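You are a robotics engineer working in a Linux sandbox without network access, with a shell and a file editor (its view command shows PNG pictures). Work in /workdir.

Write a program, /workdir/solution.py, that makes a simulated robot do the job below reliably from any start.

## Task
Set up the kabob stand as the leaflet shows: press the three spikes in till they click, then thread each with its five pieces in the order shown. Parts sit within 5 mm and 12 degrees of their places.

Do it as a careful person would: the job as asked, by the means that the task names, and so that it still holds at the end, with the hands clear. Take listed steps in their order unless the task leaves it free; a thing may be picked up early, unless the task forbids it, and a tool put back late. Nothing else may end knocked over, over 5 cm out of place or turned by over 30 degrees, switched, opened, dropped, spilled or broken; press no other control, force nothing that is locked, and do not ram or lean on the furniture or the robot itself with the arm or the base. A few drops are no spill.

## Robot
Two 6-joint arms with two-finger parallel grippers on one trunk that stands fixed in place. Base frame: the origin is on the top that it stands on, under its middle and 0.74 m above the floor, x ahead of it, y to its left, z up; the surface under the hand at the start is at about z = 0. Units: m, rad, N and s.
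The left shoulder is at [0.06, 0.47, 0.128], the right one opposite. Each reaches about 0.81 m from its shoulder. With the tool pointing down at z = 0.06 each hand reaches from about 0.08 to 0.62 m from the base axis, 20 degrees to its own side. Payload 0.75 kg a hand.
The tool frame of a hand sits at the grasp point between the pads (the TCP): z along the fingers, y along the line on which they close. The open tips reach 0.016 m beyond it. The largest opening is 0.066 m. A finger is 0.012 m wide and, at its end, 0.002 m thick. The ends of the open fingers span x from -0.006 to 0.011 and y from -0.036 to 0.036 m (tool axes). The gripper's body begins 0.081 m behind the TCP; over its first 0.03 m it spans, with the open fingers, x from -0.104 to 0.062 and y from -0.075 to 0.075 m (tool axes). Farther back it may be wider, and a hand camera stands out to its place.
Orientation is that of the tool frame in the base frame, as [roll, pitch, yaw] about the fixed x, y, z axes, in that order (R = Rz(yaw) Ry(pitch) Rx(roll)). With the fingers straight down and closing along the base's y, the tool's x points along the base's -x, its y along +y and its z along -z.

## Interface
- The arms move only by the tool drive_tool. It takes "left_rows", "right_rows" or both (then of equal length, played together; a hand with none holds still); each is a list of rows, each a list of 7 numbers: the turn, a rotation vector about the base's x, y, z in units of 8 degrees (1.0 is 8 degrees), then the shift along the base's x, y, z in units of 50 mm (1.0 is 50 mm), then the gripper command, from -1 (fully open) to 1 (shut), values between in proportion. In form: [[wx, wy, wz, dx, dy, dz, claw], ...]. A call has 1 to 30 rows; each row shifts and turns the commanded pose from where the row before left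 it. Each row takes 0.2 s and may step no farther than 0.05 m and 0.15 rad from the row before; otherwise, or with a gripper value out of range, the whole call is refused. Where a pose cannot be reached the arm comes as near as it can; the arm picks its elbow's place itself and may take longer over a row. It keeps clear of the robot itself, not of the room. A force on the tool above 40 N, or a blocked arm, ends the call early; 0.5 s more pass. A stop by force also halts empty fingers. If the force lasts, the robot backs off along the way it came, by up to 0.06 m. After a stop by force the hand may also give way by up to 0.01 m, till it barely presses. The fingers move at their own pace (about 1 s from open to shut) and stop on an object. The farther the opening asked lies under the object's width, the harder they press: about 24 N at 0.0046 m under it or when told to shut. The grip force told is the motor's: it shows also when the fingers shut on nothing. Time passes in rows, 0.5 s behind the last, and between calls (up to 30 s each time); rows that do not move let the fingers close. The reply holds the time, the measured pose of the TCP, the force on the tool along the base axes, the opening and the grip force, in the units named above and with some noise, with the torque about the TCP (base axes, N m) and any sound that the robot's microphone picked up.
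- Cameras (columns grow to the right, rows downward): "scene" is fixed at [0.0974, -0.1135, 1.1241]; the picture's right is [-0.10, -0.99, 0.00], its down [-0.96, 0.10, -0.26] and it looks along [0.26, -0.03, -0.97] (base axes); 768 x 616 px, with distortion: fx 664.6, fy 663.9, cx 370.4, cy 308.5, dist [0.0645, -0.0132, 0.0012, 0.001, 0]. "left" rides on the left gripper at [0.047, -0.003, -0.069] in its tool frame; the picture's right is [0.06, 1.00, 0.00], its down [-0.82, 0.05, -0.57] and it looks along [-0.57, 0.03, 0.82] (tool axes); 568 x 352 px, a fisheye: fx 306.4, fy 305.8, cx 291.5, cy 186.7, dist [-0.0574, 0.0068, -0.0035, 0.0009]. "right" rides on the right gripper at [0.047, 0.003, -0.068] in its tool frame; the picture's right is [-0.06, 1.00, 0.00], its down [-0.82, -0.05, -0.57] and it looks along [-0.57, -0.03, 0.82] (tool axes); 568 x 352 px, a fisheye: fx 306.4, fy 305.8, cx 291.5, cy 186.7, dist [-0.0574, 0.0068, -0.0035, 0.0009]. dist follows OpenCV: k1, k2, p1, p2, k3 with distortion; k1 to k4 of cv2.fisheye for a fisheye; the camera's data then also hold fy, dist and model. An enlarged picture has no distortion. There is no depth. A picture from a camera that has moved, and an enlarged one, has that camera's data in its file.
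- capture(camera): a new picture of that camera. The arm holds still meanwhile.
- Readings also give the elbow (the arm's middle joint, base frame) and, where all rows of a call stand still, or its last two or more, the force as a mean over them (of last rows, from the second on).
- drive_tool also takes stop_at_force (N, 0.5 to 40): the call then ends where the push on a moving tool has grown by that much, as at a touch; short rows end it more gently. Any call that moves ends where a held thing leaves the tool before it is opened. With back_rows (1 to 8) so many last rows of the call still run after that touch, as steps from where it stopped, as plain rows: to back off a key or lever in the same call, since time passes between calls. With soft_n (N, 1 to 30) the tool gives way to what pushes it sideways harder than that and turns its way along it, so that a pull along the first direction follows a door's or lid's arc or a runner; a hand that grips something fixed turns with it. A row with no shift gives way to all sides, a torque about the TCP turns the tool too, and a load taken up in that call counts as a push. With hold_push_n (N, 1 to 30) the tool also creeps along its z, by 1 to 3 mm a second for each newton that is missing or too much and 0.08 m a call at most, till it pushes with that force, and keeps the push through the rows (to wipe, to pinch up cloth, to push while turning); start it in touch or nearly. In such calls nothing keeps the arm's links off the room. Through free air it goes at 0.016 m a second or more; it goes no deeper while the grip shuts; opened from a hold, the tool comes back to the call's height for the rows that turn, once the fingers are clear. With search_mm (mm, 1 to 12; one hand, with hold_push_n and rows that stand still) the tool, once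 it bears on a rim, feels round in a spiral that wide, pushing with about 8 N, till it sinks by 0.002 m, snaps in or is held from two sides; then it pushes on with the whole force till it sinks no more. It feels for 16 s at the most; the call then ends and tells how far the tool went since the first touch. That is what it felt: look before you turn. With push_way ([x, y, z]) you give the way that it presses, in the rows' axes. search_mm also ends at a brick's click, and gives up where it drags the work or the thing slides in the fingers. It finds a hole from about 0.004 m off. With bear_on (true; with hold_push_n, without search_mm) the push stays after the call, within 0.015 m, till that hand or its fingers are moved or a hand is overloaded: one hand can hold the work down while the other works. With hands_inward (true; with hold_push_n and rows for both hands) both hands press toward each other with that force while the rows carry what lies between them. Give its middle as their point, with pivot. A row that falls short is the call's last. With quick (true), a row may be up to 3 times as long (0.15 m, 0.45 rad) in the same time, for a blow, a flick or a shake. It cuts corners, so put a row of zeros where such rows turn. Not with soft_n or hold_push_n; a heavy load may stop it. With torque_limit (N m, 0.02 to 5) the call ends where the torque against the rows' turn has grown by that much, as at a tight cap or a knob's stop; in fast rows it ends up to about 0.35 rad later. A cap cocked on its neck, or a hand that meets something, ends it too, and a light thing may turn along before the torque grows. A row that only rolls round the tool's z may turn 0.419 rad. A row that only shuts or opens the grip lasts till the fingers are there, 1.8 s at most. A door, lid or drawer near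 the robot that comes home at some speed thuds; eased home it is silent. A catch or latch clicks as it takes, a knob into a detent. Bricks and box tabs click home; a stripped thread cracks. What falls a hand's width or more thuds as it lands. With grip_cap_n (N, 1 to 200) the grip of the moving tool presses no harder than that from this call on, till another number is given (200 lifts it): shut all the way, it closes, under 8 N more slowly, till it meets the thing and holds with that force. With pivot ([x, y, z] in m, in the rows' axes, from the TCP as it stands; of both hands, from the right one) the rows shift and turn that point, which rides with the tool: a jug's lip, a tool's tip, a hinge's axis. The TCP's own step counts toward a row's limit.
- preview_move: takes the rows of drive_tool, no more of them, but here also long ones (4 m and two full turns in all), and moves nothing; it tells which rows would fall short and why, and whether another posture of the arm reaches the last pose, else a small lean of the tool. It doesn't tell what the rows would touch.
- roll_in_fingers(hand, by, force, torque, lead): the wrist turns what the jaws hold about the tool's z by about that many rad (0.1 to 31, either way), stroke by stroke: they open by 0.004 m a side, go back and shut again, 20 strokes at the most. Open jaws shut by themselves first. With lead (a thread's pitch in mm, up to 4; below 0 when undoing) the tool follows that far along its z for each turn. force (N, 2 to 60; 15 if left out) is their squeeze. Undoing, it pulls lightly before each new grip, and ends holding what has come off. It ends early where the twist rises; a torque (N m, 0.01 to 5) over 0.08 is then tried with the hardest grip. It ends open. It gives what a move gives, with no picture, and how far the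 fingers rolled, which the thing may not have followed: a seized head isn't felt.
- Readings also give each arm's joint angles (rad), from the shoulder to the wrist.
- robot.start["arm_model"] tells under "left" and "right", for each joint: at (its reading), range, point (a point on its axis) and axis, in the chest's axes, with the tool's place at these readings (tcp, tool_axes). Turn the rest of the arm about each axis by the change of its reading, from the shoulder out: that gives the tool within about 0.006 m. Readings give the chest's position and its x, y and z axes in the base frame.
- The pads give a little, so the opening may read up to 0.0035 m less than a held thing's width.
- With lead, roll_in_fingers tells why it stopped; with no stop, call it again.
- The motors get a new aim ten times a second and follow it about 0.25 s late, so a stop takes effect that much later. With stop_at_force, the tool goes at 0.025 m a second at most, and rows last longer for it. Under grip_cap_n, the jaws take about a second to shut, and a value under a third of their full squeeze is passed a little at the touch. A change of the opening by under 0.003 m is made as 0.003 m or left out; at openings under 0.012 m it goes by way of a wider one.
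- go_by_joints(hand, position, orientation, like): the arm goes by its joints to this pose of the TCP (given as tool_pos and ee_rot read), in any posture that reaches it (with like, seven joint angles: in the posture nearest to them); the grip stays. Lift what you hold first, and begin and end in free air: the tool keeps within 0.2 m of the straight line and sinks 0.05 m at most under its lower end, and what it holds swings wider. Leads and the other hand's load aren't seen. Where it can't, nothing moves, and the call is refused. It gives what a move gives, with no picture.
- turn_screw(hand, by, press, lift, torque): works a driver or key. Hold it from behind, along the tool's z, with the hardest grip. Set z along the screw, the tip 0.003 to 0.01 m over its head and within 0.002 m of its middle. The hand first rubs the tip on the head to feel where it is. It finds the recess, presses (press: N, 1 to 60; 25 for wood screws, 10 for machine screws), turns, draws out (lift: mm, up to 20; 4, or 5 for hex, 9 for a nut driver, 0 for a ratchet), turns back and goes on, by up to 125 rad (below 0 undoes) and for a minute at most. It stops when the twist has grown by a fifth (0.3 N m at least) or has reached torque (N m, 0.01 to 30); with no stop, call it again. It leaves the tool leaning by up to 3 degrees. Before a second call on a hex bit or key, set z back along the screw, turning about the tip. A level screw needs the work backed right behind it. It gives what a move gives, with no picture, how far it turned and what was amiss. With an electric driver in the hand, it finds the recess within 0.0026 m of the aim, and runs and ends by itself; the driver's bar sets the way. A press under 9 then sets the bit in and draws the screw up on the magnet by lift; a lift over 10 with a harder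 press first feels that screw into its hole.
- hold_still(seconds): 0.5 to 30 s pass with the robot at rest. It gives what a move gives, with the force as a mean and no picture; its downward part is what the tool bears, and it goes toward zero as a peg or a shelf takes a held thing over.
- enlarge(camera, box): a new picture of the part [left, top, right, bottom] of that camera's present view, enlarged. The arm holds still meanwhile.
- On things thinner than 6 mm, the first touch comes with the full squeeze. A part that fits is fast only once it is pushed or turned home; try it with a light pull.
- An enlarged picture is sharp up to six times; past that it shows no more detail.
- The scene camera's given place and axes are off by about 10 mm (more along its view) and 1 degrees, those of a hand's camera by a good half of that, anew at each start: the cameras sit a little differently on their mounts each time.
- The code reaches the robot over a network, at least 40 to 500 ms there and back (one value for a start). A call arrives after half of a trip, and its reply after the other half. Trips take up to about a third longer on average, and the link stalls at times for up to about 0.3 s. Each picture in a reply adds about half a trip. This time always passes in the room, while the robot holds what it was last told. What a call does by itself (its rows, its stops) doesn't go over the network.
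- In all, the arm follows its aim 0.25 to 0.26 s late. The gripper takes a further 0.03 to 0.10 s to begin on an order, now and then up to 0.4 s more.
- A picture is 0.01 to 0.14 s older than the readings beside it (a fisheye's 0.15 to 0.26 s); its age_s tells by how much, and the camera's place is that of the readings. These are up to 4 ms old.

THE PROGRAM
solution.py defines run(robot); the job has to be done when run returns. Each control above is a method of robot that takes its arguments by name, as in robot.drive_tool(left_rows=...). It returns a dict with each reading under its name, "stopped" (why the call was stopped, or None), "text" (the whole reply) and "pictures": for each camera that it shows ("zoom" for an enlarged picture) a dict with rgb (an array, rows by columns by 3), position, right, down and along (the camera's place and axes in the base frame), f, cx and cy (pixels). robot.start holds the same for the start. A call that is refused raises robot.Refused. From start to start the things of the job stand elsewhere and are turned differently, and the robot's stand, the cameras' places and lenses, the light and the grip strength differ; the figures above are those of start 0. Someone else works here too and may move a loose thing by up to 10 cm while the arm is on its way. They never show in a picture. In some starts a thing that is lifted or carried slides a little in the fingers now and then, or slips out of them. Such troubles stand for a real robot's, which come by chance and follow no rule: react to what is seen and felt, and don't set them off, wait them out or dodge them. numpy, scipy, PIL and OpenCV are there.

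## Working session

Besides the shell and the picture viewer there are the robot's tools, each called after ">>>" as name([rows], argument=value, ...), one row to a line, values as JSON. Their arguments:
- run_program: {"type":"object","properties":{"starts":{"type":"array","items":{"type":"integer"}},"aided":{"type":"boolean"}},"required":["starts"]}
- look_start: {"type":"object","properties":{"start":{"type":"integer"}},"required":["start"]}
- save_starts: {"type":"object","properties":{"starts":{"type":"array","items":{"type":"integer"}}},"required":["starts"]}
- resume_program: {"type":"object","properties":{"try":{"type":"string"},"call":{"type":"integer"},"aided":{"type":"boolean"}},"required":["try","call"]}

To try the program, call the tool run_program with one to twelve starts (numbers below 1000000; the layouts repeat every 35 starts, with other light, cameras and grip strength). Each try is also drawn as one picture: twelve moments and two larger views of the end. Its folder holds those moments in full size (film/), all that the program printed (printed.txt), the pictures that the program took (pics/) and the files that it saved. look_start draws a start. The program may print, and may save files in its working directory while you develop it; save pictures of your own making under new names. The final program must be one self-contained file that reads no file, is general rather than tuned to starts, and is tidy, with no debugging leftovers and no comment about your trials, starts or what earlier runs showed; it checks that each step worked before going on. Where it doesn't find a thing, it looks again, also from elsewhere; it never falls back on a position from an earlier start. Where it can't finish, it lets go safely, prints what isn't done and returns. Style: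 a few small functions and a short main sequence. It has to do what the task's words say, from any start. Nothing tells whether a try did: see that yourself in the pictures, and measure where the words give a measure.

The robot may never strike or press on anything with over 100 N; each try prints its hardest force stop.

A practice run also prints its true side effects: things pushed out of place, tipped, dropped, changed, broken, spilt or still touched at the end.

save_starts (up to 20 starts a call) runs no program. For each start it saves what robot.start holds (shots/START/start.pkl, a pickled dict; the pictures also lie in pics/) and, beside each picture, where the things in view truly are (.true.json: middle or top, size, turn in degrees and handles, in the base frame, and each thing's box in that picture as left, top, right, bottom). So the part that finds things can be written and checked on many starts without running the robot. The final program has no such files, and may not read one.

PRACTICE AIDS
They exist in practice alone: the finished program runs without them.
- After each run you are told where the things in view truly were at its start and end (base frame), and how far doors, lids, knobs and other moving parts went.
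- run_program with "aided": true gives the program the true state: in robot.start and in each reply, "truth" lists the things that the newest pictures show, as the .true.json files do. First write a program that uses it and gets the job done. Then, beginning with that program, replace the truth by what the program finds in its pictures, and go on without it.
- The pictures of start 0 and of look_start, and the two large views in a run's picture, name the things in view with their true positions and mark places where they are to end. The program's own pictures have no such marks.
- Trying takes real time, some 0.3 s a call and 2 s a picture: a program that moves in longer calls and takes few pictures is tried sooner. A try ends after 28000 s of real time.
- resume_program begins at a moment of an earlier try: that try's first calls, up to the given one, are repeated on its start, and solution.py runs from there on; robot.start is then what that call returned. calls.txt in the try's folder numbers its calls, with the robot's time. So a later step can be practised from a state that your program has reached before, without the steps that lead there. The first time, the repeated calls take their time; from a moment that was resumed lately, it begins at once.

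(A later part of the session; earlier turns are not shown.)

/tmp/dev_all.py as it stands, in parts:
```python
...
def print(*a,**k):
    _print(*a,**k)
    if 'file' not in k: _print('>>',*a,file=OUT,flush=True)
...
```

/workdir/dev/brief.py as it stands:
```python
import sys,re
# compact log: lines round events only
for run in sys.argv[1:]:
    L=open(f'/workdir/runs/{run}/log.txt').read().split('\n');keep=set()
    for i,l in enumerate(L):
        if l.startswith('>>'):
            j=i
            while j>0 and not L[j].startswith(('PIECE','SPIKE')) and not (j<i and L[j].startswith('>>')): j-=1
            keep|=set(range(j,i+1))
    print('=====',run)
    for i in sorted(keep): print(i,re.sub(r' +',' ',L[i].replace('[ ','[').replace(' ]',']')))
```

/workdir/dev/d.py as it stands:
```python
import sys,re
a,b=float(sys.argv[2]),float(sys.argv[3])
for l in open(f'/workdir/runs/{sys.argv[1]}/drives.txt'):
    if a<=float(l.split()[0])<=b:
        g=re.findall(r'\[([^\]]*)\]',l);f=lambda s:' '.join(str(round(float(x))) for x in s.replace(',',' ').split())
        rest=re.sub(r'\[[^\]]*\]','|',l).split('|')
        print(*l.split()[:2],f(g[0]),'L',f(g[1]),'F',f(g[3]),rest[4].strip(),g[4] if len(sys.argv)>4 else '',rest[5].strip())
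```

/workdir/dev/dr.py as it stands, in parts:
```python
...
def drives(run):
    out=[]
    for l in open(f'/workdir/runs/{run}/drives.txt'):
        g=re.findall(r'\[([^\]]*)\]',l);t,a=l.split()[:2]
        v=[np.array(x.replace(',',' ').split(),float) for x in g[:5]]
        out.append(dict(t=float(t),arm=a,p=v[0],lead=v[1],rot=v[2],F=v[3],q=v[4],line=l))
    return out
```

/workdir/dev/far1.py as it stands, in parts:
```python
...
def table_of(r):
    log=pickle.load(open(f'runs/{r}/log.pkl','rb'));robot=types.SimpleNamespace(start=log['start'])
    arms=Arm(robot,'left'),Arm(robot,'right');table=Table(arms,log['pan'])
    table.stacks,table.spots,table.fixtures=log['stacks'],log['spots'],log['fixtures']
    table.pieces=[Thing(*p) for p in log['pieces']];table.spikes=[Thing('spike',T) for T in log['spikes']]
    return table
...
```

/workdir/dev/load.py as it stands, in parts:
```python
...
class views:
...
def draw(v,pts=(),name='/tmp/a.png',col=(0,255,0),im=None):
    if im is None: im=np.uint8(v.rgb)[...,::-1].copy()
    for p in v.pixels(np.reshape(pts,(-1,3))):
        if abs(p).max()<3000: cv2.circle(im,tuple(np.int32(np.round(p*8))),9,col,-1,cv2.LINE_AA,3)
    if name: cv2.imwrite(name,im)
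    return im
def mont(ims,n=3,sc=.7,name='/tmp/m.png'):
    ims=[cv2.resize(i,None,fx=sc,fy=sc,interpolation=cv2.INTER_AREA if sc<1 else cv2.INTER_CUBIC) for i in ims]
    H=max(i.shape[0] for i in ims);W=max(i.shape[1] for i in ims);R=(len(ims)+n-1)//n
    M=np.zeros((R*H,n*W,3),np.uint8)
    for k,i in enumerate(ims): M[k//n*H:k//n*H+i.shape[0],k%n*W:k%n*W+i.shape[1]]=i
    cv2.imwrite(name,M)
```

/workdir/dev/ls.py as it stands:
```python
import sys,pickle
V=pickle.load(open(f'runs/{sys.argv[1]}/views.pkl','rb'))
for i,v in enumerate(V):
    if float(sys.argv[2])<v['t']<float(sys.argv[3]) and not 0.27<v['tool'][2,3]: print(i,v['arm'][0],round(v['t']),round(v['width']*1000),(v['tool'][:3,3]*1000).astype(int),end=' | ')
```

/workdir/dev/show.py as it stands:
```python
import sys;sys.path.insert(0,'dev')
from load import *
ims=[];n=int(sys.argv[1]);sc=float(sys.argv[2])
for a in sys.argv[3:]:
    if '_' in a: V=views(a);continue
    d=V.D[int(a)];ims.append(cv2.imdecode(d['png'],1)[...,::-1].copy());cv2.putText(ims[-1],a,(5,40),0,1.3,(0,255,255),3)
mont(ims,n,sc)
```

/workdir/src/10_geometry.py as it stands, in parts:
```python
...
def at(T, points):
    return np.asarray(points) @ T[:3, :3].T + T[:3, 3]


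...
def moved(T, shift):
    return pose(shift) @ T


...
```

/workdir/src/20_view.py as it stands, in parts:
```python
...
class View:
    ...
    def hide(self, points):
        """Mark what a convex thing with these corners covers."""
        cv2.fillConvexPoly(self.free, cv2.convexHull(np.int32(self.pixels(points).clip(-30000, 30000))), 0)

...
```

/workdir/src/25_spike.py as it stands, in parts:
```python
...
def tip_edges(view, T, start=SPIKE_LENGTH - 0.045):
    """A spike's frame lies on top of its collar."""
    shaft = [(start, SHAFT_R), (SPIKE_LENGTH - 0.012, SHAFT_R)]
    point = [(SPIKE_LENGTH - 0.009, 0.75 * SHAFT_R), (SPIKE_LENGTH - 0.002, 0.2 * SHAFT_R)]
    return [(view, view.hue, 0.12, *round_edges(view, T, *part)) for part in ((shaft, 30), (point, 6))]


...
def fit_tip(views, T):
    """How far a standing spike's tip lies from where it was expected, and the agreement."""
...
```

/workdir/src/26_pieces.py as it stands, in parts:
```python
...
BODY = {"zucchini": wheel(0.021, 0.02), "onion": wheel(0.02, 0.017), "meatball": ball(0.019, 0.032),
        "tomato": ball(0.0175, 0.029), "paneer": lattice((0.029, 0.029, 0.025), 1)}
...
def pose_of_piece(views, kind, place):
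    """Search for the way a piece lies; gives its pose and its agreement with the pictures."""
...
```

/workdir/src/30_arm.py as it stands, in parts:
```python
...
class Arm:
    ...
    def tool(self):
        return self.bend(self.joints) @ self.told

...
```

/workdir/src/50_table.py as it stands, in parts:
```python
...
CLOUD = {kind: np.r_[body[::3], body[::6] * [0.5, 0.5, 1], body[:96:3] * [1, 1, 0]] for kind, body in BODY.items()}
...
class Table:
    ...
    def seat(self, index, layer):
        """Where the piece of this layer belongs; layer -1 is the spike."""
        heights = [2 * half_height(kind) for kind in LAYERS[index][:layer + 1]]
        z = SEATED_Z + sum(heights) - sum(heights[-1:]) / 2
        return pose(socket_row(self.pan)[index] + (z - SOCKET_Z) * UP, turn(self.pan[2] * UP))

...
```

```bash
cd /workdir && python3 dev/d.py 040_start1229 1253 1330 | cut -c1-140; python3 dev/ls.py 040_start1229 1240 1330; ls runs/040_start1229 | head -20
```

```text
1253.8 r 154 -589 245 L 0 F 1 -2 1 0.0658 0.1  
1257.9 r 149 -593 242 L 0 F 2 -2 1 0.053 0.2  
1259.9 r 150 -591 79 L 0 F 0 0 2 0.053 0.1  
1261.2 r 149 -592 63 L 0 F 0 0 2 0.053 0.0  
1262.2 r 150 -592 58 L 0 F 0 0 2 0.053 0.0  
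1263.5 r 150 -592 57 L 0 F 0 0 2 0.053 0.0  
1265.4 r 150 -592 56 L 0 F -1 1 1 0.053 0.0  
1266.4 r 150 -591 56 L 0 F -1 1 -1 0.053 0.1  
1267.5 r 150 -592 56 L 0 F 0 0 -1 0.053 0.1  
1268.6 r 154 -596 47 L 0 F 0 0 2 0.053 0.0  
1269.6 r 151 -593 36 L 0 F 0 0 2 0.053 0.1  
1270.6 r 151 -592 22 L 0 F 0 0 2 0.053 0.1  
1271.6 r 151 -593 15 L 0 F 0 -1 2 0.053 0.0  
1272.6 r 152 -593 13 L 0 F -2 3 26 0.053 0.1  
1274.3 r 147 -588 27 L 0 F 0 0 -3 0.053 0.2  
1275.3 r 147 -588 28 L 0 F 0 -1 -3 0.053 0.0  
1276.3 r 149 -591 42 L 0 F 0 -1 -2 0.053 0.0  
1277.5 r 147 -589 71 L 0 F 0 0 -2 0.053 0.2  
1279.0 r 148 -589 121 L 0 F 0 0 -2 0.053 0.0  
1280.4 r 149 -590 170 L 0 F 1 0 -2 0.053 0.0  
1281.8 r 149 -590 221 L 0 F 0 -1 -2 0.053 0.0  
1283.5 r 149 -589 243 L 0 F 1 0 -2 0.0659 0.1  
1285.9 r 151 -595 243 L 0 F 0 0 -1 0.0659 0.0  
1287.3 r 151 -595 244 L 0 F 0 1 -1 0.0659 0.1  
1289.2 r 152 -595 244 L 0 F -1 1 -1 0.0659 0.0  
1293.6 r 150 -595 244 L 0 F 2 -2 1 0.053 0.1  
1295.6 r 147 -592 80 L 0 F 0 1 1 0.053 0.2  
1296.8 r 148 -592 64 L 0 F -1 0 2 0.053 0.0  
1297.9 r 148 -592 58 L 0 F 0 0 2 0.053 0.1  
1299.2 r 148 -592 58 L 0 F 0 0 2 0.053 0.0  
1301.0 r 145 -593 56 L 0 F 2 -2 0 0.053 0.0  
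1302.0 r 145 -593 45 L 0 F 0 0 3 0.053 0.0  
1303.0 r 145 -593 36 L 0 F 1 0 3 0.053 0.1  right hand out of reach, approached as far as the arm can: row 1 (row 1: the arm would meet the 
1304.0 r 145 -593 36 L 0 F -1 1 2 0.053 0.0  right hand out of reach, approached as far as the arm can: row 1 (row 1: the arm would meet the
1305.0 r 146 -594 31 L 0 F 0 0 2 0.053 0.0  right hand out of reach, approached as far as the arm can: row 1 (row 1: the arm would meet the 
1306.1 r 146 -594 30 L 0 F 0 0 3 0.053 0.0  right hand out of reach, approached as far as the arm can: row 1 (row 1: the arm would meet the 
1307.1 r 146 -593 30 L 0 F 0 1 2 0.053 0.0  right hand out of reach, approached as far as the arm can: row 1 (row 1: the arm would meet the 
1308.2 r 146 -594 26 L 0 F 0 0 1 0.053 0.0  right hand out of reach, approached as far as the arm can: row 1 (row 1: the arm would meet the 
1309.2 r 146 -594 26 L 0 F 0 1 2 0.053 0.1  right hand out of reach, approached as far as the arm can: row 1 (row 1: the arm would meet the 
1310.2 r 146 -593 26 L 0 F 0 1 2 0.053 0.0  right hand out of reach, approached as far as the arm can: row 1 (row 1: the arm would meet the 
1311.2 r 146 -593 26 L 0 F 0 0 2 0.053 0.1  
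1312.3 r 146 -593 36 L 0 F 0 -1 -3 0.053 0.0  
1313.5 r 146 -593 66 L 0 F 0 0 -3 0.053 0.0  
1315.0 r 147 -595 116 L 0 F 2 -1 -1 0.053 0.1  
1316.3 r 146 -594 165 L 0 F 0 -1 -3 0.053 0.0  
1317.8 r 147 -594 217 L 0 F 0 2 -2 0.053 0.0  
1319.5 r 147 -594 245 L 0 F -1 0 -2 0.0659 0.1  
1322.1 r 151 -600 245 L 0 F -2 0 -2 0.0659 0.0  
1323.4 r 151 -600 245 L 0 F -1 1 -2 0.0659 0.1  
1325.4 r 151 -600 245 L 0 F -1 1 -2 0.0659 0.0  
1329.3 r 151 -596 243 L 0 F 2 -2 1 0.053 0.1  
137 r 1252 66 [ 147 -584  247] | 138 r 1254 66 [ 147 -584  247] | 139 r 1264 53 [ 143 -588   59] | 140 r 1287 66 [ 145 -590  246] | 141 r 1289 66 [ 145 -590  246] | 142 r 1299 53 [ 143 -588   58] | 143 r 1323 66 [ 145 -595  247] | 144 r 1325 66 [ 145 -595  247] | calls.txt
drives.txt
film
film.png
log.pkl
log.txt
pics
printed.txt
solution.py
views.pkl
```

```bash
cd /workdir && cat > /tmp/a.py <<'E'
import sys;sys.path.insert(0,'dev')
from far1 import *
V=views('040_start1229');ims=[]
for i in (138,139,142):
    v=V[i];place=np.array([0.148,-0.587,0.0085])
    T,a=pose_of_piece([v],'onion',place);print(i,T[:3,3],T[:3,2],a,v.tool[:3,3])
    ims.append(draw(v,at(T,BODY['onion']),name=None))
mont(ims,3,.6)
E
python3 /tmp/a.py; grep -n -i onion runs/040_start1229/printed.txt | head -3; head -8 runs/040_start1229/log.txt; ls shots | head -50 | tr '\n' ' '
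```

```text
138 [ 0.143 -0.589 -0.002] [-0.028  0.031  0.999] 1.0 [ 0.148 -0.585  0.247]
139 [ 0.144 -0.589  0.003] [-0.038  0.021  0.999] 1.0 [ 0.144 -0.589  0.06 ]
142 [ 0.14  -0.592  0.003] [-0.014  0.059  0.998] 0.9877527952194214 [ 0.143 -0.588  0.059]
3:the fingers met something beside the onion
4:the fingers met something beside the onion
5:the fingers met something beside the onion
right 22 [ 0.2 -0.1 -0.2 -0.7  2.4 -1.6] [-4.2 -5.   1.4] [0.6 0.8 0.2] miss [0.18 0.3  0.61] [0.2  0.07 0.08 0.  ] [ 0.3048 -0.1954  1.6005]
left 24 [ 0.3 -0.2  0.3  0.7 -0.1 -5.5] [ 7.   3.2 -0.7] [ 0.5  0.4 -0.1] miss [0.11 0.2  0.45] [0.08 0.28 0.3  0.03] [ 0.3054 -0.1972  1.5997]
  inspect spike left [ 0.0005 -0.0022  0.0019] [0.007 0.002 1.   ] 0.89
  inspect spike right [-0.001   0.0019  0.0013] [0.006 0.01  1.   ] 0.95
SPIKE 0 0 right [60. 46.  0.]
  socket [-0.9  0.4  2. ] 1.0
  pregrasp [1.1 0.1 4.2] 0.9
  grip [ 0.6 -0.7 -0.6] 0.0046 33.1
0 1 10 11 12 13 14 15 16 17 18 19 2 20 21 22 23 24 25 26 27 28 29 3 30 31 32 33 34 4 5 6 7 8 9 
```

View /tmp/m.png

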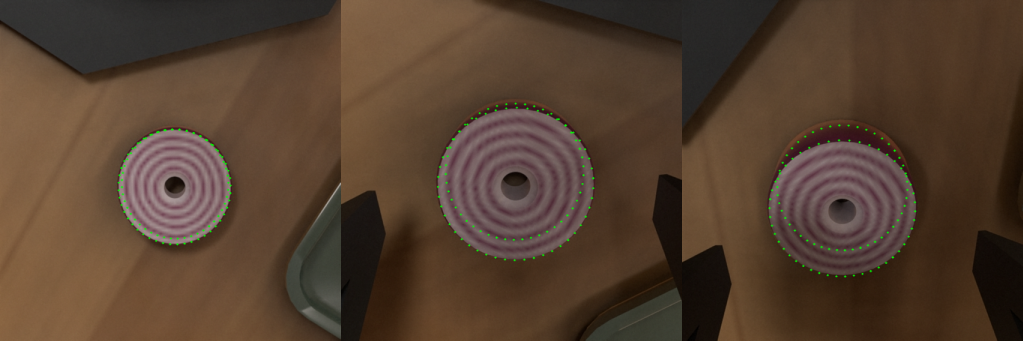

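```bash
cd /workdir && ls shots/4 shots/4/pics; python3 - <<'E'
import json,glob,collections
S=collections.defaultdict(collections.Counter)
for k in range(35):
    for f in glob.glob(f'shots/{k}/pics/*scene*.true.json'):
        j=json.load(open(f))
        if k==4: print(str(j)[:600])
        for t in (j if isinstance(j,list) else j.get('things',[])):
            S[t['name'].rstrip('0123456789 _')][tuple(t.get('size',[]))]+=1
for n,c in S.items(): print(n,c.most_common(6))
E
```

```text
shots/4:
pics
start.pkl

shots/4/pics:
000_left.json
000_left.png
000_left.true.json
000_right.json
000_right.png
000_right.true.json
000_scene.json
000_scene.png
000_scene.true.json
{'time_s': 0.0, 'things': [{'name': 'iron drip pan', 'centre': [0.311, -0.195, 0.013], 'size': [0.26, 0.13, 0.026], 'yaw': -88.0, 'tilt': 0, 'foot_top_z': [0.0, 0.026], 'box': [326, 279, 458, 375]}, {'name': 'zucchini wheel', 'centre': [0.438, -0.413, 0.014], 'size': [0.042, 0.042, 0.02], 'yaw': -97.0, 'tilt': 0, 'foot_top_z': [0.004, 0.024], 'box': [509, 339, 535, 364]}, {'name': 'beef meatball', 'centre': [0.46, 0.033, 0.016], 'size': [0.038, 0.038, 0.032], 'yaw': -151.0, 'tilt': 0, 'foot_top_z': [0.0, 0.032]}, {'name': 'red onion wheel', 'centre': [0.281, -0.449, 0.013], 'size': [0.04, 0.04
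iron drip pan [((0.26, 0.13, 0.026), 35)]
zucchini wheel [((0.042, 0.042, 0.02), 105)]
beef meatball [((0.038, 0.038, 0.032), 105)]
red onion wheel [((0.04, 0.04, 0.017), 105)]
paneer cube [((0.029, 0.029, 0.025), 105)]
yellow tomato [((0.035, 0.035, 0.029), 105)]
```

```bash
cd /workdir && grep -n "inspect right\|pregrasp\|PIECE" runs/040_start1229/log.txt | sed -n 1,48p | cut -c1-100 | tr -s ' '; python3 - <<'E'
import json
for t in json.load(open('/workdir/shots/4/pics/000_scene.true.json'))['things']: print(t['name'][:8],t['centre'],end='; ')
E
sed -n 1,3p runs/040_start1229/drives.txt >/dev/null; awk '$1>1302.5 && $1<1303.5' runs/040_start1229/drives.txt | cut -c1-500;  awk '$1>1271 && $1<1273' runs/040_start1229/drives.txt | cut -c1-300
```

```text
7: pregrasp [1.1 0.1 4.2] 0.9
14: pregrasp [ 0.8 -0.2 0.4] 0.85
22: pregrasp [-2. 0.8 2.6] 0.93
28: inspect right zucchini 1 [ 0.535 -0.53 0.008] [ 0.03 -0.01 1. ] 0.99 1
29:PIECE 0 0 zucchini right [-49. 34. -0.] direct 672.7
30: pregrasp [-0.4 0.7 -1.8] 0.16
32: inspect right zucchini 1 [ 0.57 -0.574 0.007] [ 0.02 -0.01 1. ] 0.96 1
33:PIECE 0 0 zucchini right [-40. 34. -0.] direct 701.7
34: pregrasp [-0.2 -1.3 2. ] 0.99
43: inspect right onion 1 [ 0.336 -0.486 0.009] [0.02 0. 1. ] 1.0 1
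44:PIECE 0 1 onion right [-41. 34. 0.] direct 781.1
45: pregrasp [-3.2 -2.6 4.3] 1.0
54: inspect right zucchini 1 [ 0.437 -0.234 0.009] [0.03 0.02 1. ] 0.97 1
55:PIECE 0 2 zucchini right [91. 34. -0.] direct 861.4
56: pregrasp [-1.1 1.5 2.6] 0.99
65: inspect right meatball 1 [0.452 0.03 0.022] [-0.05 -0. 1. ] 0.91 0.48
66:PIECE 1 0 meatball right [80. 34. 0.] direct 945.1
67: pregrasp [ 2.6 2.1 -0.6] 0.86
78: inspect right paneer 1 [ 0.163 -0.219 0.011] [-0. 0. 1.] 0.93 1
79:PIECE 1 1 paneer right [146. 30. 0.] direct 1046.4
80: pregrasp [-2.9 0.8 1.5] 0.99
89: inspect right meatball 1 [0.171 0.162 0.021] [-0.05 -0. 1. ] 0.9 0.54
90:PIECE 1 2 meatball right [90. 34. -0.] direct 1132.8
91: pregrasp [ 0.8 3.5 -0.3] 0.86
94:PIECE 1 2 meatball left [-70. 34. -0.] direct 1174.2
95: pregrasp [-0.4 -0.8 0.4] 0.79
104: inspect right onion 1 [ 0.143 -0.589 -0.002] [-0.03 0.03 1. ] 1.0 1
105:PIECE 2 0 onion right [-27. -14. 0.] relay 1253.8
106: pregrasp [ 1.4 -1.5 -5.4] 1.0
108: inspect right onion 1 [ 0.143 -0.589 -0.001] [-0.03 0.03 1. ] 1.0 1
109:PIECE 2 0 onion right [-87. -0. 0.] relay 1289.2
110: pregrasp [-2.4 -0.6 -1.1] 0.93
112: inspect right onion 1 [ 0.143 -0.589 -0.001] [-0.02 0.02 1. ] 1.0 1
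113:PIECE 2 0 onion right [-29. -14. 0.] relay 1325.4
114: pregrasp [ 1.1 -1.2 -5. ] 1.0
116: inspect right onion 1 [ 0.143 -0.589 -0.002] [-0.03 0.03 1. ] 1.0 1
117:PIECE 2 0 onion right [-27. -14. 0.] relay 1359.3
118: pregrasp [ 1. -1.2 -4.8] 1.0
120: inspect right onion 1 [ 0.143 -0.589 -0.002] [-0.03 0.03 1. ] 1.0 1
121:PIECE 2 0 onion right [-27. -14. 0.] relay 1393.5
122: pregrasp [ 1.3 -1.2 -5.7] 1.0
125: inspect right onion 1 [ 0.143 -0.589 -0.002] [-0.02 0.03 1. ] 1.0 1
126:PIECE 2 0 onion right [-27. -14. 0.] relay 1515.9
127: pregrasp [ 1.2 -1. -5. ] 0.95
129: inspect right onion 1 [ 0.143 -0.589 -0.002] [-0.02 0.02 1. ] 1.0 1
130:PIECE 2 0 onion right [-28. -0. 0.] relay 1547.8
131: pregrasp [ 1.1 -0.9 -2.3] 0.99
133: inspect right onion 1 [ 0.143 -0.588 -0.001] [-0.03 0.02 1. ] 1.0 1
iron dri [0.311, -0.195, 0.013]; zucchini [0.438, -0.413, 0.014]; beef mea [0.46, 0.033, 0.016]; red onio [0.281, -0.449, 0.013]; paneer c [0.226, 0.299, 0.018]; yellow t [0.097, -0.237, 0.015]; red onio [0.34, -0.485, 0.013]; paneer c [0.179, 0.223, 0.019]; yellow t [0.218, -0.451, 0.019]; zucchini [0.54, -0.528, 0.01]; beef mea [0.368, 0.167, 0.028]; zucchini [0.442, -0.234, 0.01]; beef mea [0.177, 0.166, 0.016]; red onio [0.148, -0.587, 0.009]; paneer c [0.169, -0.218, 0.013]; yellow t [0.466, -0.658, 0.015]; 1303.0 r [ 145.3 -593.    36.2] lead [0] [0] [1.  0.5 2.7] 0.053 0.1 [-0.976, -0.517, 0.0, 2.74, 0.012, 0.878, 0.578]  right hand out of reach, approached as far as the arm can: row 1 (row 1: the arm would meet the robot's body; short by 0.004 m and 0.0 rad)
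1271.6 r [ 151.4 -593.    15.1] lead [0] [0] [-0.1 -1.   1.5] 0.053 0.0 [-0.831, -0.222, 0.0, 2.634, -0.096, 0.932, -0.251] 
1272.6 r [ 151.5 -593.1   13.3] lead [0] [0] [-1.6  2.9 25.7] 0.053 0.1 [-0.831, -0.216, 0.0, 2.635, -0.096, 0.923, -0.264] 
```

```bash
cd /workdir && cat > dev/met.py <<'E'
import sys,re,glob,pickle,numpy as np
for run in sorted(glob.glob('runs/03[89]*')+glob.glob('runs/04*')):
    try: L=open(run+'/log.txt').read().split('\n')
    except: continue
    D=[]
    for l in open(run+'/drives.txt'):
        g=re.findall(r'\[([^\]]*)\]',l);f=lambda s:np.array([float(x) for x in s.replace(',',' ').split()])
        D.append((float(l.split()[0]),f(g[0]),f(g[3]),'robot' in l and 'body' in l))
    for i,l in enumerate(L):
        if 'fingers met' in l and L[i-2].startswith('PIECE'):
            t=float(L[i-2].split()[-1]);S=[d for d in D if t<d[0]<t+40];z=[d[1][2] for d in S]
            k=next(k for k in range(1,len(S)-1) if z[k]<60 and z[k+1]>z[k]+3)
            print(run[5:],t,' '.join(L[i-2].split()[3:-2]),re.sub(r'\s+',' ',L[i-1]),'low',S[k][1].round(),'F',S[k][2].round(),'prev z',z[k-1],'BODY' if any(d[3] for d in S[:k+1]) else '')
E
python3 dev/met.py
```

```text
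038_start1146 1668.2 paneer right [112. 30. 0.]  pregrasp [0.7 0.8 2.5] 0.92 low [214. 156.  33.] F [-2. -6.  1.] prev z 33.1 
038_start1151 1034.2 tomato right [ -0. -14. -0.]  pregrasp [ 1.2 -1.1 -1.3] 1.0 low [ 183. -392.   38.] F [-1.  0.  2.] prev z 37.6 BODY
038_start1151 1189.0 onion right [14. 20. 0.]  pregrasp [ 2.7 -0.5 0.8] 0.93 low [ 275. -433.   24.] F [-8. -2. 15.] prev z 27.6 
039_start1186 1336.8 tomato right [ -0. -14. -0.]  pregrasp [ 2.5 -0.3 -1.3] 1.0 low [ 183. -391.   37.] F [-0.  0.  1.] prev z 36.9 BODY
040_start1226 1322.7 zucchini right [10. 20. 0.]  pregrasp [ 1.7 -0.8 1.1] 0.99 low [ 318. -297.   22.] F [-7. -2. 15.] prev z 25.2 
040_start1229 1132.8 meatball right [90. 34. -0.]  pregrasp [ 0.8 3.5 -0.3] 0.86 low [174. 167.  35.] F [ 0. -0.  1.] prev z 35.4 
040_start1229 1253.8 onion right [-27. -14. 0.]  pregrasp [ 1.4 -1.5 -5.4] 1.0 low [ 152. -593.   13.] F [-2.  3. 26.] prev z 15.1 
040_start1229 1289.2 onion right [-87. -0. 0.]  pregrasp [-2.4 -0.6 -1.1] 0.93 low [ 146. -593.   26.] F [0. 0. 2.] prev z 25.9 BODY
040_start1229 1325.4 onion right [-29. -14. 0.]  pregrasp [ 1.1 -1.2 -5. ] 1.0 low [ 149. -593.   13.] F [-2.  2. 16.] prev z 14.4 
040_start1229 1359.3 onion right [-27. -14. 0.]  pregrasp [ 1. -1.2 -4.8] 1.0 low [ 150. -592.   14.] F [-1.  2. 19.] prev z 14.5 
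040_start1229 1393.5 onion right [-27. -14. 0.]  pregrasp [ 1.3 -1.2 -5.7] 1.0 low [ 151. -593.   14.] F [-1.  1. 14.] prev z 18.6 
040_start1229 1515.9 onion right [-27. -14. 0.]  pregrasp [ 1.2 -1. -5. ] 0.95 low [ 151. -593.   14.] F [ 1. -0. 11.] prev z 18.3 
040_start1229 1547.8 onion right [-28. -0. 0.]  pregrasp [ 1.1 -0.9 -2.3] 0.99 low [ 148. -592.   49.] F [-0. -0.  1.] prev z 49.0 BODY
040_start1229 1662.2 tomato right [-100. 20. 0.]  pregrasp [-3.3 -2.3 4.5] 1.0 low [ 213. -446.   56.] F [ 1.  1. -1.] prev z 55.6 BODY
040_start1231 717.2 zucchini right [107. 34. -0.]  pregrasp [ 0.1 2.6 -0.7] 1.0 low [ 197. -325.   31.] F [-0.  0.  1.] prev z 31.2 BODY
040_start1231 970.3 meatball left [-120. 34. 0.]  pregrasp [-1.4 0.1 0. ] 0.72 low [173. 298.  34.] F [-0. -0.  2.] prev z 34.0 BODY
040_start1231 1314.6 onion right [-5. 20. -0.]  pregrasp [ 1.1 -2. 2.3] 0.98 low [ 244. -464.   33.] F [0. 0. 1.] prev z 32.8 BODY
040_start1236 1161.7 paneer left [ 41. -7. -20.]  pregrasp [ 1.1 0.3 -1.2] 0.87 low [441. 330.  50.] F [ 4. -1. -2.] prev z 50.0 
```

```bash
cd /workdir && awk '$1>1143 && $1<1160' runs/040_start1229/drives.txt | cut -c1-260 | tr -s ' '; echo; python3 dev/d.py 040_start1236 1170 1190 | cut -c1-200; grep -h -o "out of reach.*" runs/03[89]*/drives.txt runs/04*/drives.txt | sed 's/[0-9.]\+/N/g' | sed 's/.*(row N: //; s/short by.*//' | sort | uniq -c
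```

```text
1143.3 r [173.7 167.4 64.4] lead [0] [0] [-2.6 -5.3 -0.6] 0.0498 0.1 [1.356, 0.728, 0.0, 1.138, 0.197, 0.663, -0.291] 
1144.4 r [175.5 168.5 66.6] lead [0] [0] [-1. -5.5 0.4] 0.0498 0.1 [1.358, 0.73, 0.0, 1.129, 0.182, 0.663, -0.283] 
1145.4 r [174.3 171.7 58.6] lead [0] [0] [-0.9 0.4 1.7] 0.0498 0.0 [1.358, 0.745, 0.0, 1.131, 0.206, 0.637, -0.297] 
1146.5 r [174.4 168.3 46. ] lead [0] [0] [0.6 0.8 1.8] 0.0498 0.1 [1.358, 0.75, 0.0, 1.161, 0.206, 0.611, -0.3] 
1147.5 r [174.9 169.7 35.6] lead [0] [0] [0.1 1. 3.3] 0.0498 0.1 [1.358, 0.77, 0.0, 1.164, 0.213, 0.583, -0.314] 
1148.5 r [175. 170. 35.5] lead [0] [0] [-0.5 -5.5 7.2] 0.0498 0.1 [1.356, 0.771, 0.0, 1.164, 0.218, 0.583, -0.321] 
1149.9 r [174.8 169.8 35.4] lead [0] [0] [0.69 3.69 5.53] 0.0499 0.3 [1.356, 0.771, 0.0, 1.164, 0.218, 0.585, -0.328] 
1151.3 r [174.3 168.4 35.2] lead [0] [0] [-0.06 0.66 4.06] 0.0499 0.6 [1.356, 0.77, 0.0, 1.161, 0.215, 0.599, -0.326] 
1152.7 r [174.1 167.4 35.4] lead [0] [0] [ 0.23 -1.05 2.66] 0.0499 0.5 [1.356, 0.77, 0.0, 1.157, 0.211, 0.611, -0.318] 
1153.7 r [174.1 167.4 35.4] lead [0] [0] [ 0.16 -0.12 1.31] 0.0499 0.3 [1.356, 0.77, 0.0, 1.157, 0.211, 0.611, -0.316] 
1154.7 r [173.6 166.8 40.1] lead [0] [0] [-1.1 -2.8 -1. ] 0.0498 0.1 [1.356, 0.77, 0.0, 1.134, 0.204, 0.651, -0.297] 
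1156.0 r [174.6 168.3 60.2] lead [0] [0] [ 0.9 0.6 -2.5] 0.0498 0.0 [1.356, 0.749, 0.0, 1.103, 0.183, 0.698, -0.279] 
1157.4 r [172.4 170.3 109.7] lead [0] [0] [ 0. 1.1 -2.4] 0.0498 0.0 [1.358, 0.705, 0.0, 1.018, 0.178, 0.819, -0.269] 
1158.8 r [173.6 170.3 159.5] lead [0] [0] [-0.3 2. -1.3] 0.0498 0.0 [1.358, 0.682, 0.0, 0.894, 0.15, 0.956, -0.232] 

1170.6 l 445 325 96 L 0 F 0 0 2 0.0405 0.2  
1171.6 l 443 328 77 L 0 F 2 0 2 0.0405 0.0  
1172.4 l 443 328 70 L 0 F 0 0 2 0.0405 0.1  
1173.4 l 443 328 69 L 0 F 0 0 2 0.0405 0.1  
1174.8 l 443 328 67 L 0 F -4 2 1 0.0405 0.0  
1175.5 l 445 328 69 L 0 F -4 0 0 0.0405 0.1  
1176.3 l 448 327 60 L 0 F 2 0 2 0.0405 0.0  
1177.1 l 445 328 50 L 0 F -5 3 16 0.0408 1.0  
1178.2 l 441 330 50 L 0 F 4 0 -2 0.0405 0.1  
1179.0 l 441 330 50 L 0 F 4 -1 -2 0.0405 0.1  
1179.8 l 441 329 60 L 0 F 0 0 -3 0.0405 0.0  
1180.7 l 442 329 90 L 0 F 1 0 -2 0.0405 0.0  
1181.9 l 442 329 140 L 0 F 1 0 -2 0.0405 0.0  
1183.1 l 443 328 190 L 0 F 1 0 -1 0.0405 0.0  
1184.1 l 443 329 225 L 0 F 1 0 -3 0.0405 0.1  
1185.4 l 442 329 244 L 0 F 0 0 -3 0.0655 0.1  
1189.4 l 344 363 252 L 0 F 3 0 2 0.0655 0.1  
     32 the arm is stretched; 
     82 the arm would meet the robot's body; 
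```

```bash
cd /workdir && python3 dev/brief.py 040_start1227 040_start1236 | cut -c1-130 | head -90
```

```text
===== 040_start1227
67 PIECE 1 0 meatball right [10. 30. -0.] direct 801.3
68  pregrasp [-0.1 -1.7 0.9] 0.92
69  grip [0.8 -0.5 -0.5] 0.0342 2.6
70  in hand [0.9 0.3 -2.8] [-2. -4.6 1.1] 0.97 0.0342
71  in hand [-1. -0.6 1.1] [6.2 2.3 -2.9] 1.0 0.0342
72  in hand [0.3 -0. 0.] [-2. 0. 1.1] 0.98 0.0342
73  tip [-0.3 -0.1 2.9] 0.99
74  thread right [51. 27. 3.] drop 0.028
75  in hand [-0.3 -0. 0.8] [-2. 6.9 1.] 0.96 0.0342
76  seated [-0.2 2.1 0.5] [0.2 0.1 -0.3] 0.83
77  inspect left paneer 1 [0.263 0.259 0.018] [-0.2 -0. 0.98] 0.34 1
78  inspect left paneer 2 [0.259 0.26 0.023] [0. -0. 1.] 0.47 1
79  inspect left paneer 2 [0.259 0.26 0.023] [0.01 -0. 1. ] 0.14 1
80 >> a paneer is not where it was seen; looking again
81  inspect left paneer 1 [0.263 0.258 0.018] [-0.2 -0. 0.98] 0.5 1
82  inspect left paneer 2 [0.259 0.26 0.023] [0. -0. 1.] 0.58 1
83  inspect left paneer 2 [0.259 0.26 0.024] [0.01 0. 1. ] 0.17 1
84 >> a paneer is not where it was seen; looking again
86 PIECE 1 1 paneer left [-2. 11. 0.] relay 1055.9
87  pregrasp [0.8 0.5 0.5] 1.0
88  grip [-0.6 0.4 -0.9] 0.0278 4.7
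89  in hand [-1.3 0.2 1.3] [-0. -0.2 0.] 0.96 0.0278
90  inspect left paneer 1 [0.323 0.231 0.023] [-0.08 -0.04 1. ] 0.45 1
91  inspect left paneer 2 [0.322 0.231 0.023] [-0.01 -0. 1. ] 0.45 1
92  inspect left paneer 2 [0.322 0.231 0.023] [-0.01 0. 1. ] 0.49 1
93 >> a paneer is not where it was seen; looking again
149 PIECE 2 2 onion right [32. 20. 0.] direct 1527.3
150  pregrasp [0.6 -0.4 0.3] 0.85
151  grip [-1.8 1.2 -1.5] 0.0388 5.9
152  in hand [-3. -0.6 2.1] [0. 1.3 -0.] 0.89 0.0388
153  in hand [-0.3 -0.5 -0.6] [0. -0.7 -0.] 0.98 0.0388
154  in hand [-0.3 0. -0.1] [0. -0.1 -0.] 0.99 0.0388
155  tip [1.3 1.9 1.3] 0.99
156  thread right [72. 20. 0.] drop 0.002
157  in hand [0.2 -0.2 0.4] [-0. -0.8 0.] 0.97 0.0386
158  seated [1. 1.5 -0.3] [-1.1 0.9 1.3] 0.97
159  inspect right paneer 1 [0.412 -0.703 0.021] [0.25 0.08 0.96] 0.54 1
160 >> a paneer is not where it was seen; looking again
220 PIECE 4 2 tomato right [10. 20. 0.] direct 2002.5
221  pregrasp [0.8 -1.2 1.6] 1.0
222  grip [1. 0.3 -1.8] 0.0328 5.3
223  in hand [0.2 0.2 0.7] [-0. -0. 0.] 0.93 0.0328
224  in hand [-1.4 -1.5 0.1] [-4.3 -2.3 1.6] 1.0 0.0328
225  in hand [0.3 0.3 -0.6] [-0. 0. -0.] 0.98 0.0328
226  tip [0.8 0.7 1.7] 0.99
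227  thread right [73. 18. -5.] drop 0.002
228  in hand [-0. -0.1 0.8] [4.3 -6.9 -1.4] 0.95 0.0328
229  seated [0. -1.2 1.1] [0.5 0.1 0.4] 0.95
230 >> done: three spikes clicked in, five pieces seen seated on each
===== 040_start1236
27 PIECE 0 0 zucchini right [60. 40. 0.] direct 532.7
28  pregrasp [-1.8 1.1 4.6] 1.0
29  grip [-0. -1.2 -0.9] 0.0377 5.8
30  in hand [-1.4 0.3 0.1] [0.3 0.1 -0.2] 0.98 0.0377
31  in hand [-0.4 0.1 -0.1] [-0.1 -0.5 0.1] 0.98 0.0377
32  in hand [-0.2 0.2 0.4] [0. -0. -0.] 0.98 0.0377
33  tip [1.3 15. 0.2] 0.9
34  thread right [79. 39. 0.] drop 0.002
35  in hand [-5.1 0.3 3.1] [-0.4 4.9 -0.1] 0.71 0.0377
36  in hand [-2.4 -0.4 1.3] [-0. -2.2 0.] 0.65 0.0377
37  in hand [-0.8 -0.3 4.] [-1.6 -4.7 1.4] 0.67 0.0377
38  tip [3.8 -8. -0.3] 0.94
39  thread right [100. 37. -3.] drop 0.002
40  in hand [0.5 -0. -1.4] [-0. 0.5 0.] 0.65 0.0377
41  seated [5.5 -2.7 0.1] [3.8 -0.8 -0.1] 0.34
42  seated [0.5 -4.1 -0.8] [-1.7 3.6 0.3] 0.27
43  seated [6.3 -2. 0.5] [1.7 -0.6 0.1] 0.29
44  inspect right zucchini 1 [0.489 -0.349 0.034] [0.34 0.12 0.93] 0.04 1
45  inspect right zucchini 2 [0.489 -0.35 0.03] [0.06 0.1 0.99] 0.02 1
46  inspect right zucchini 2 [0.48 -0.358 0.033] [-0.27 0.21 0.94] 0.03 1
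47 >> a zucchini is not where it was seen; looking again
49 PIECE 0 0 zucchini right [88. 34. 0.] direct 723.4
50  pregrasp [-1.3 1.5 3.7] 1.0
51  grip [-1. 0.4 -1.9] 0.0395 5.4
52  in hand [-1.2 -0.1 1.] [0.1 0.8 -0.] 1.0 0.0395
53 >> the right arm was stopped on its way: stopped in row 6 (right hand): the held thing left the tool; the commanded pose is now
111 PIECE 1 1 paneer left [41. -7. -20.] relay 1161.7
112  pregrasp [1.1 0.3 -1.2] 0.87
113 >> the fingers met something beside the paneer
166 PIECE 2 2 onion right [-15. 20. -0.] direct 1522.2
167  pregrasp [0.4 -1.7 4.] 0.98
168  grip [-0.1 -0.3 0.3] 0.0362 5.5
169  in hand [-1. -0.2 -0.1] [0. 0.2 -0.] 0.99 0.036
170  in hand [-1. 0.5 0.4] [-0.1 0.2 0.] 0.97 0.036
171  in hand [-0.5 0. 0.3] [-0. -0.1 0.] 0.98 0.036
172  tip [-0.3 1.3 2.2] 0.98
173  thread right [59. 20. -0.] drop 0.002
174  in hand [-1. 0.3 -0.2] [-0. -5.8 0.] 0.98 0.036
175  seated [0.4 1.1 0.7] [-1.5 0.3 0.3] 0.97
```

```bash
cd /workdir && python3 dev/ls.py 040_start1227 870 1135; echo; python3 dev/ls.py 040_start1227 1590 1620; echo; python3 dev/ls.py 040_start1236 530 660
```

```text
119 l 870 66 [210 404 247] | 120 l 878 66 [145 247 240] | 121 l 879 66 [145 247 240] | 138 l 960 66 [226 316 245] | 139 l 961 66 [226 316 245] | 140 l 964 66 [202 407 247] | 141 l 966 66 [202 407 247] | 142 l 974 66 [145 246 241] | 143 l 975 66 [145 246 241] | 160 l 1054 66 [222 315 244] | 161 l 1056 66 [222 315 244] | 162 l 1065 42 [258 260  69] | 163 l 1074 28 [259 258  96] | 164 l 1098 66 [251 292 260] | 165 l 1100 66 [251 292 260] | 166 l 1104 66 [231 407 252] | 167 l 1106 66 [231 407 252] | 168 l 1113 66 [168 233 240] | 169 l 1115 66 [168 233 240] | 
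236 r 1593 66 [ 137 -593  236] | 237 r 1596 66 [ 171 -637  244] | 
79 r 531 66 [ 375 -390  243] | 80 r 533 66 [ 375 -389  243] | 81 r 542 55 [ 486 -362   62] | 82 r 552 38 [ 485 -361   93] | 83 r 558 38 [ 363 -225  232] | 84 r 561 38 [ 330 -217  226] | 85 r 572 38 [ 336 -184  171] | 86 r 582 38 [ 381 -224  228] | 87 r 586 38 [ 341 -232  221] | 88 r 600 38 [ 342 -219  173] | 89 r 620 55 [ 225 -338  252] | 90 r 624 55 [ 178 -224  240] | 91 r 628 55 [ 238 -366  253] | 92 r 631 66 [ 376 -387  238] | 93 r 633 66 [ 376 -387  239] | 94 r 637 66 [ 282 -303  244] | 95 r 638 66 [ 281 -304  244] | 96 r 643 66 [ 284 -495  250] | 97 r 645 66 [ 284 -495  250] | 
```

```bash
cd /workdir && python3 dev/show.py 4 .45 040_start1227 139 141 143 165 167 169 236 237 && cp /tmp/m.png /tmp/m1.png; python3 dev/show.py 4 .45 040_start1236 83 84 85 86 87 88 89 92
```

```text
(no output)
```

View /tmp/m1.png

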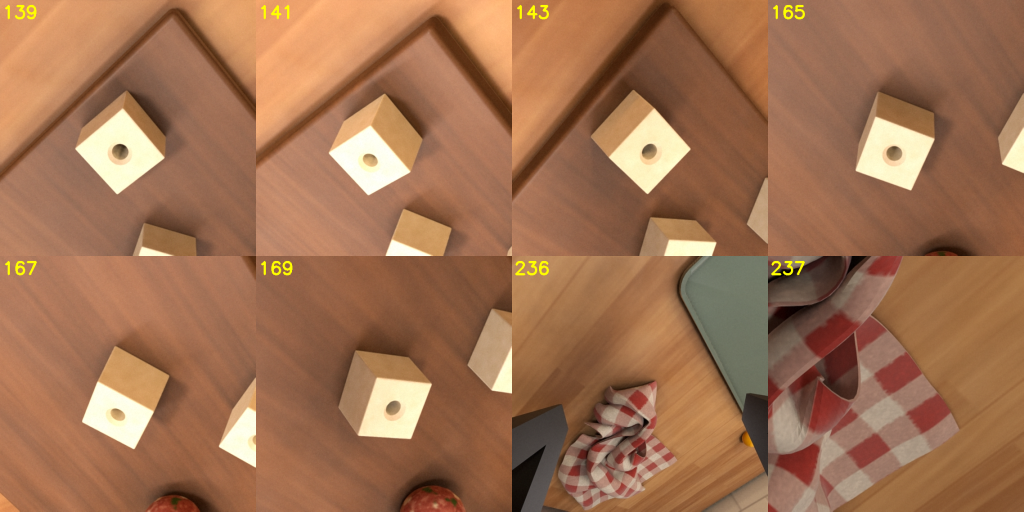

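View /tmp/m.png

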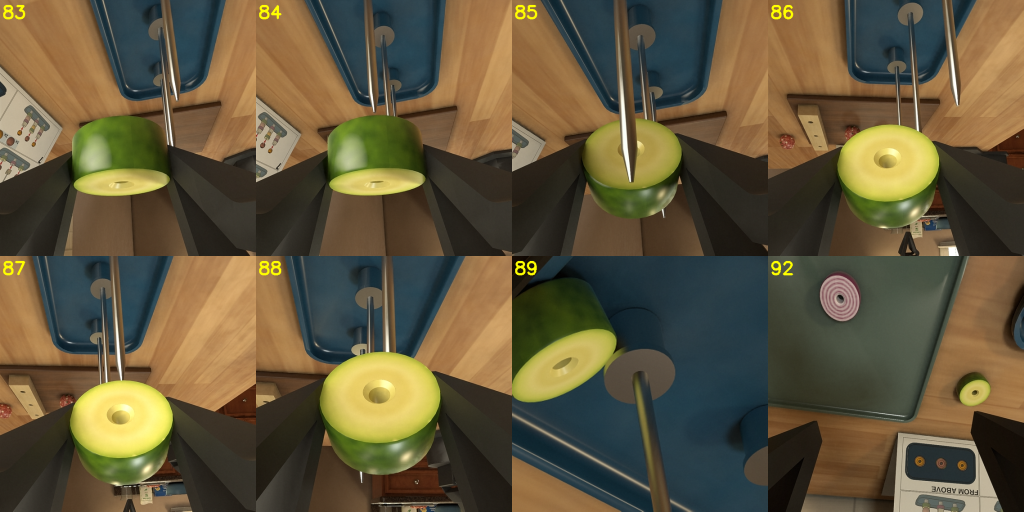

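```bash
cd /workdir && sed -n 1,27p runs/040_start1236/log.txt | cut -c1-110 | tr -s ' '; grep -h "^  tip" runs/03[89]*/log.txt runs/04*/log.txt | tr -d '[]' | awk '{d=sqrt($2*$2+$3*$3); n[int(d)]++} END{for(k=0;k<30;k++) if(n[k]) printf "%d:%d ",k,n[k]}'; cat > /tmp/a.py <<'E'
import sys;sys.path.insert(0,'dev')
from far1 import *
V=views('040_start1236');t=table_of('040_start1236');ims=[]
sp=t.seat(0,-1);print(t.pan)
for pair in ((83,84),(86,87)):
    vs=[V[i] for i in pair]
    for v in vs:
        kind,H=v.extra['tag'];v.hide(at(v.tool@H,CLOUD[kind]))
    sh,a=fit_tip(vs,sp);print(sh,a)
    for v in vs:
        im=draw(v,at(sp,tip_edges(v,sp)[0][3]),name=None,col=(0,0,255));ims.append(draw(v,at(moved(sp,sh),tip_edges(v,sp)[0][3]),name=None,im=im)[:384])
mont(ims,2,.9)
E
python3 /tmp/a.py
```

```text
right 24 [ 0. -0.5 0. 1.6 0.8 -0.6] [-2.8 4.5 -5.1] [ 0.5 -0.2 0.2] miss [0.23 0.36 0.81] [0.21 0.12 0.
left 24 [ 0.6 -0.1 -0.1 -0.4 -0.1 -0.8] [ 2.1 2.4 -1.2] [ 0.3 0.3 -0.6] miss [0.14 0.3 0.71] [0.01 0.23 0.1
 inspect spike left [-0.0001 -0.0015 0.0016] [0.005 0.007 1. ] 0.9
SPIKE 0 0 left [ 0. 52. 0.]
 socket [-2.6 1.1 2. ] 0.97
 pregrasp [-1.1 -0.3 2. ] 0.9
 grip [-0.2 -0.7 -1.1] 0.0045 33.2
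 in hand [-0.5 0.2 -0.1] [-0.4 0.5 0.4] 0.76 0.0045
 in hand [ 0.4 0.2 -0.7] [-0.2 -0.6 0.2] 0.82 0.0045
 pressed True [-1.7 6. 22.2] [ 0.3322 -0.188 0.0493]
 inspect spike left [-0.0007 -0.0032 0.002 ] [-0.002 0.01 1. ] 0.94
SPIKE 1 1 left [ 0. 46. -0.]
 socket [ 0.2 -3.4 -0. ] 1.0
 pregrasp [-0.8 -0.1 1.3] 0.95
 grip [ 1.2 1.1 -0.1] 0.0045 33.8
 in hand [-0.6 -0.1 -0.1] [ 0.6 -0.3 -0.6] 0.7 0.0045
 in hand [ 0.6 -0. -0.4] [ 0.1 -0.6 -0.1] 0.81 0.0045
 pressed True [-2.1 4.9 19.1] [ 0.3354 -0.1125 0.0508]
 inspect spike left [-0.0001 -0.0002 0.0007] [0.004 0.009 1. ] 0.97
SPIKE 2 2 left [10. 41. -0.]
 socket [2.2 0.4 1.8] 0.92
 pregrasp [-1.9 0.9 3. ] 0.86
 grip [ 0.1 0.7 -1.2] 0.0047 32.5
 in hand [-0.4 -0.3 -0.2] [ 0.1 0. -0.1] 0.63 0.0047
 in hand [ 0.3 0.6 -0.5] [-0.1 -0.5 0.1] 0.71 0.0047
 pressed True [-0.7 2.3 20.6] [ 0.3382 -0.0326 0.0498]
 inspect right zucchini 1 [ 0.489 -0.36 0.014] [0.01 0.03 1. ] 0.99 1
0:99 1:121 2:44 3:6 4:2 5:1 8:2 15:1 [ 0.335 -0.112  1.555]
[0.003 0.013 0.   ] 0.8870663228242294
[ 0.005 -0.01  -0.   ] 0.9375
```

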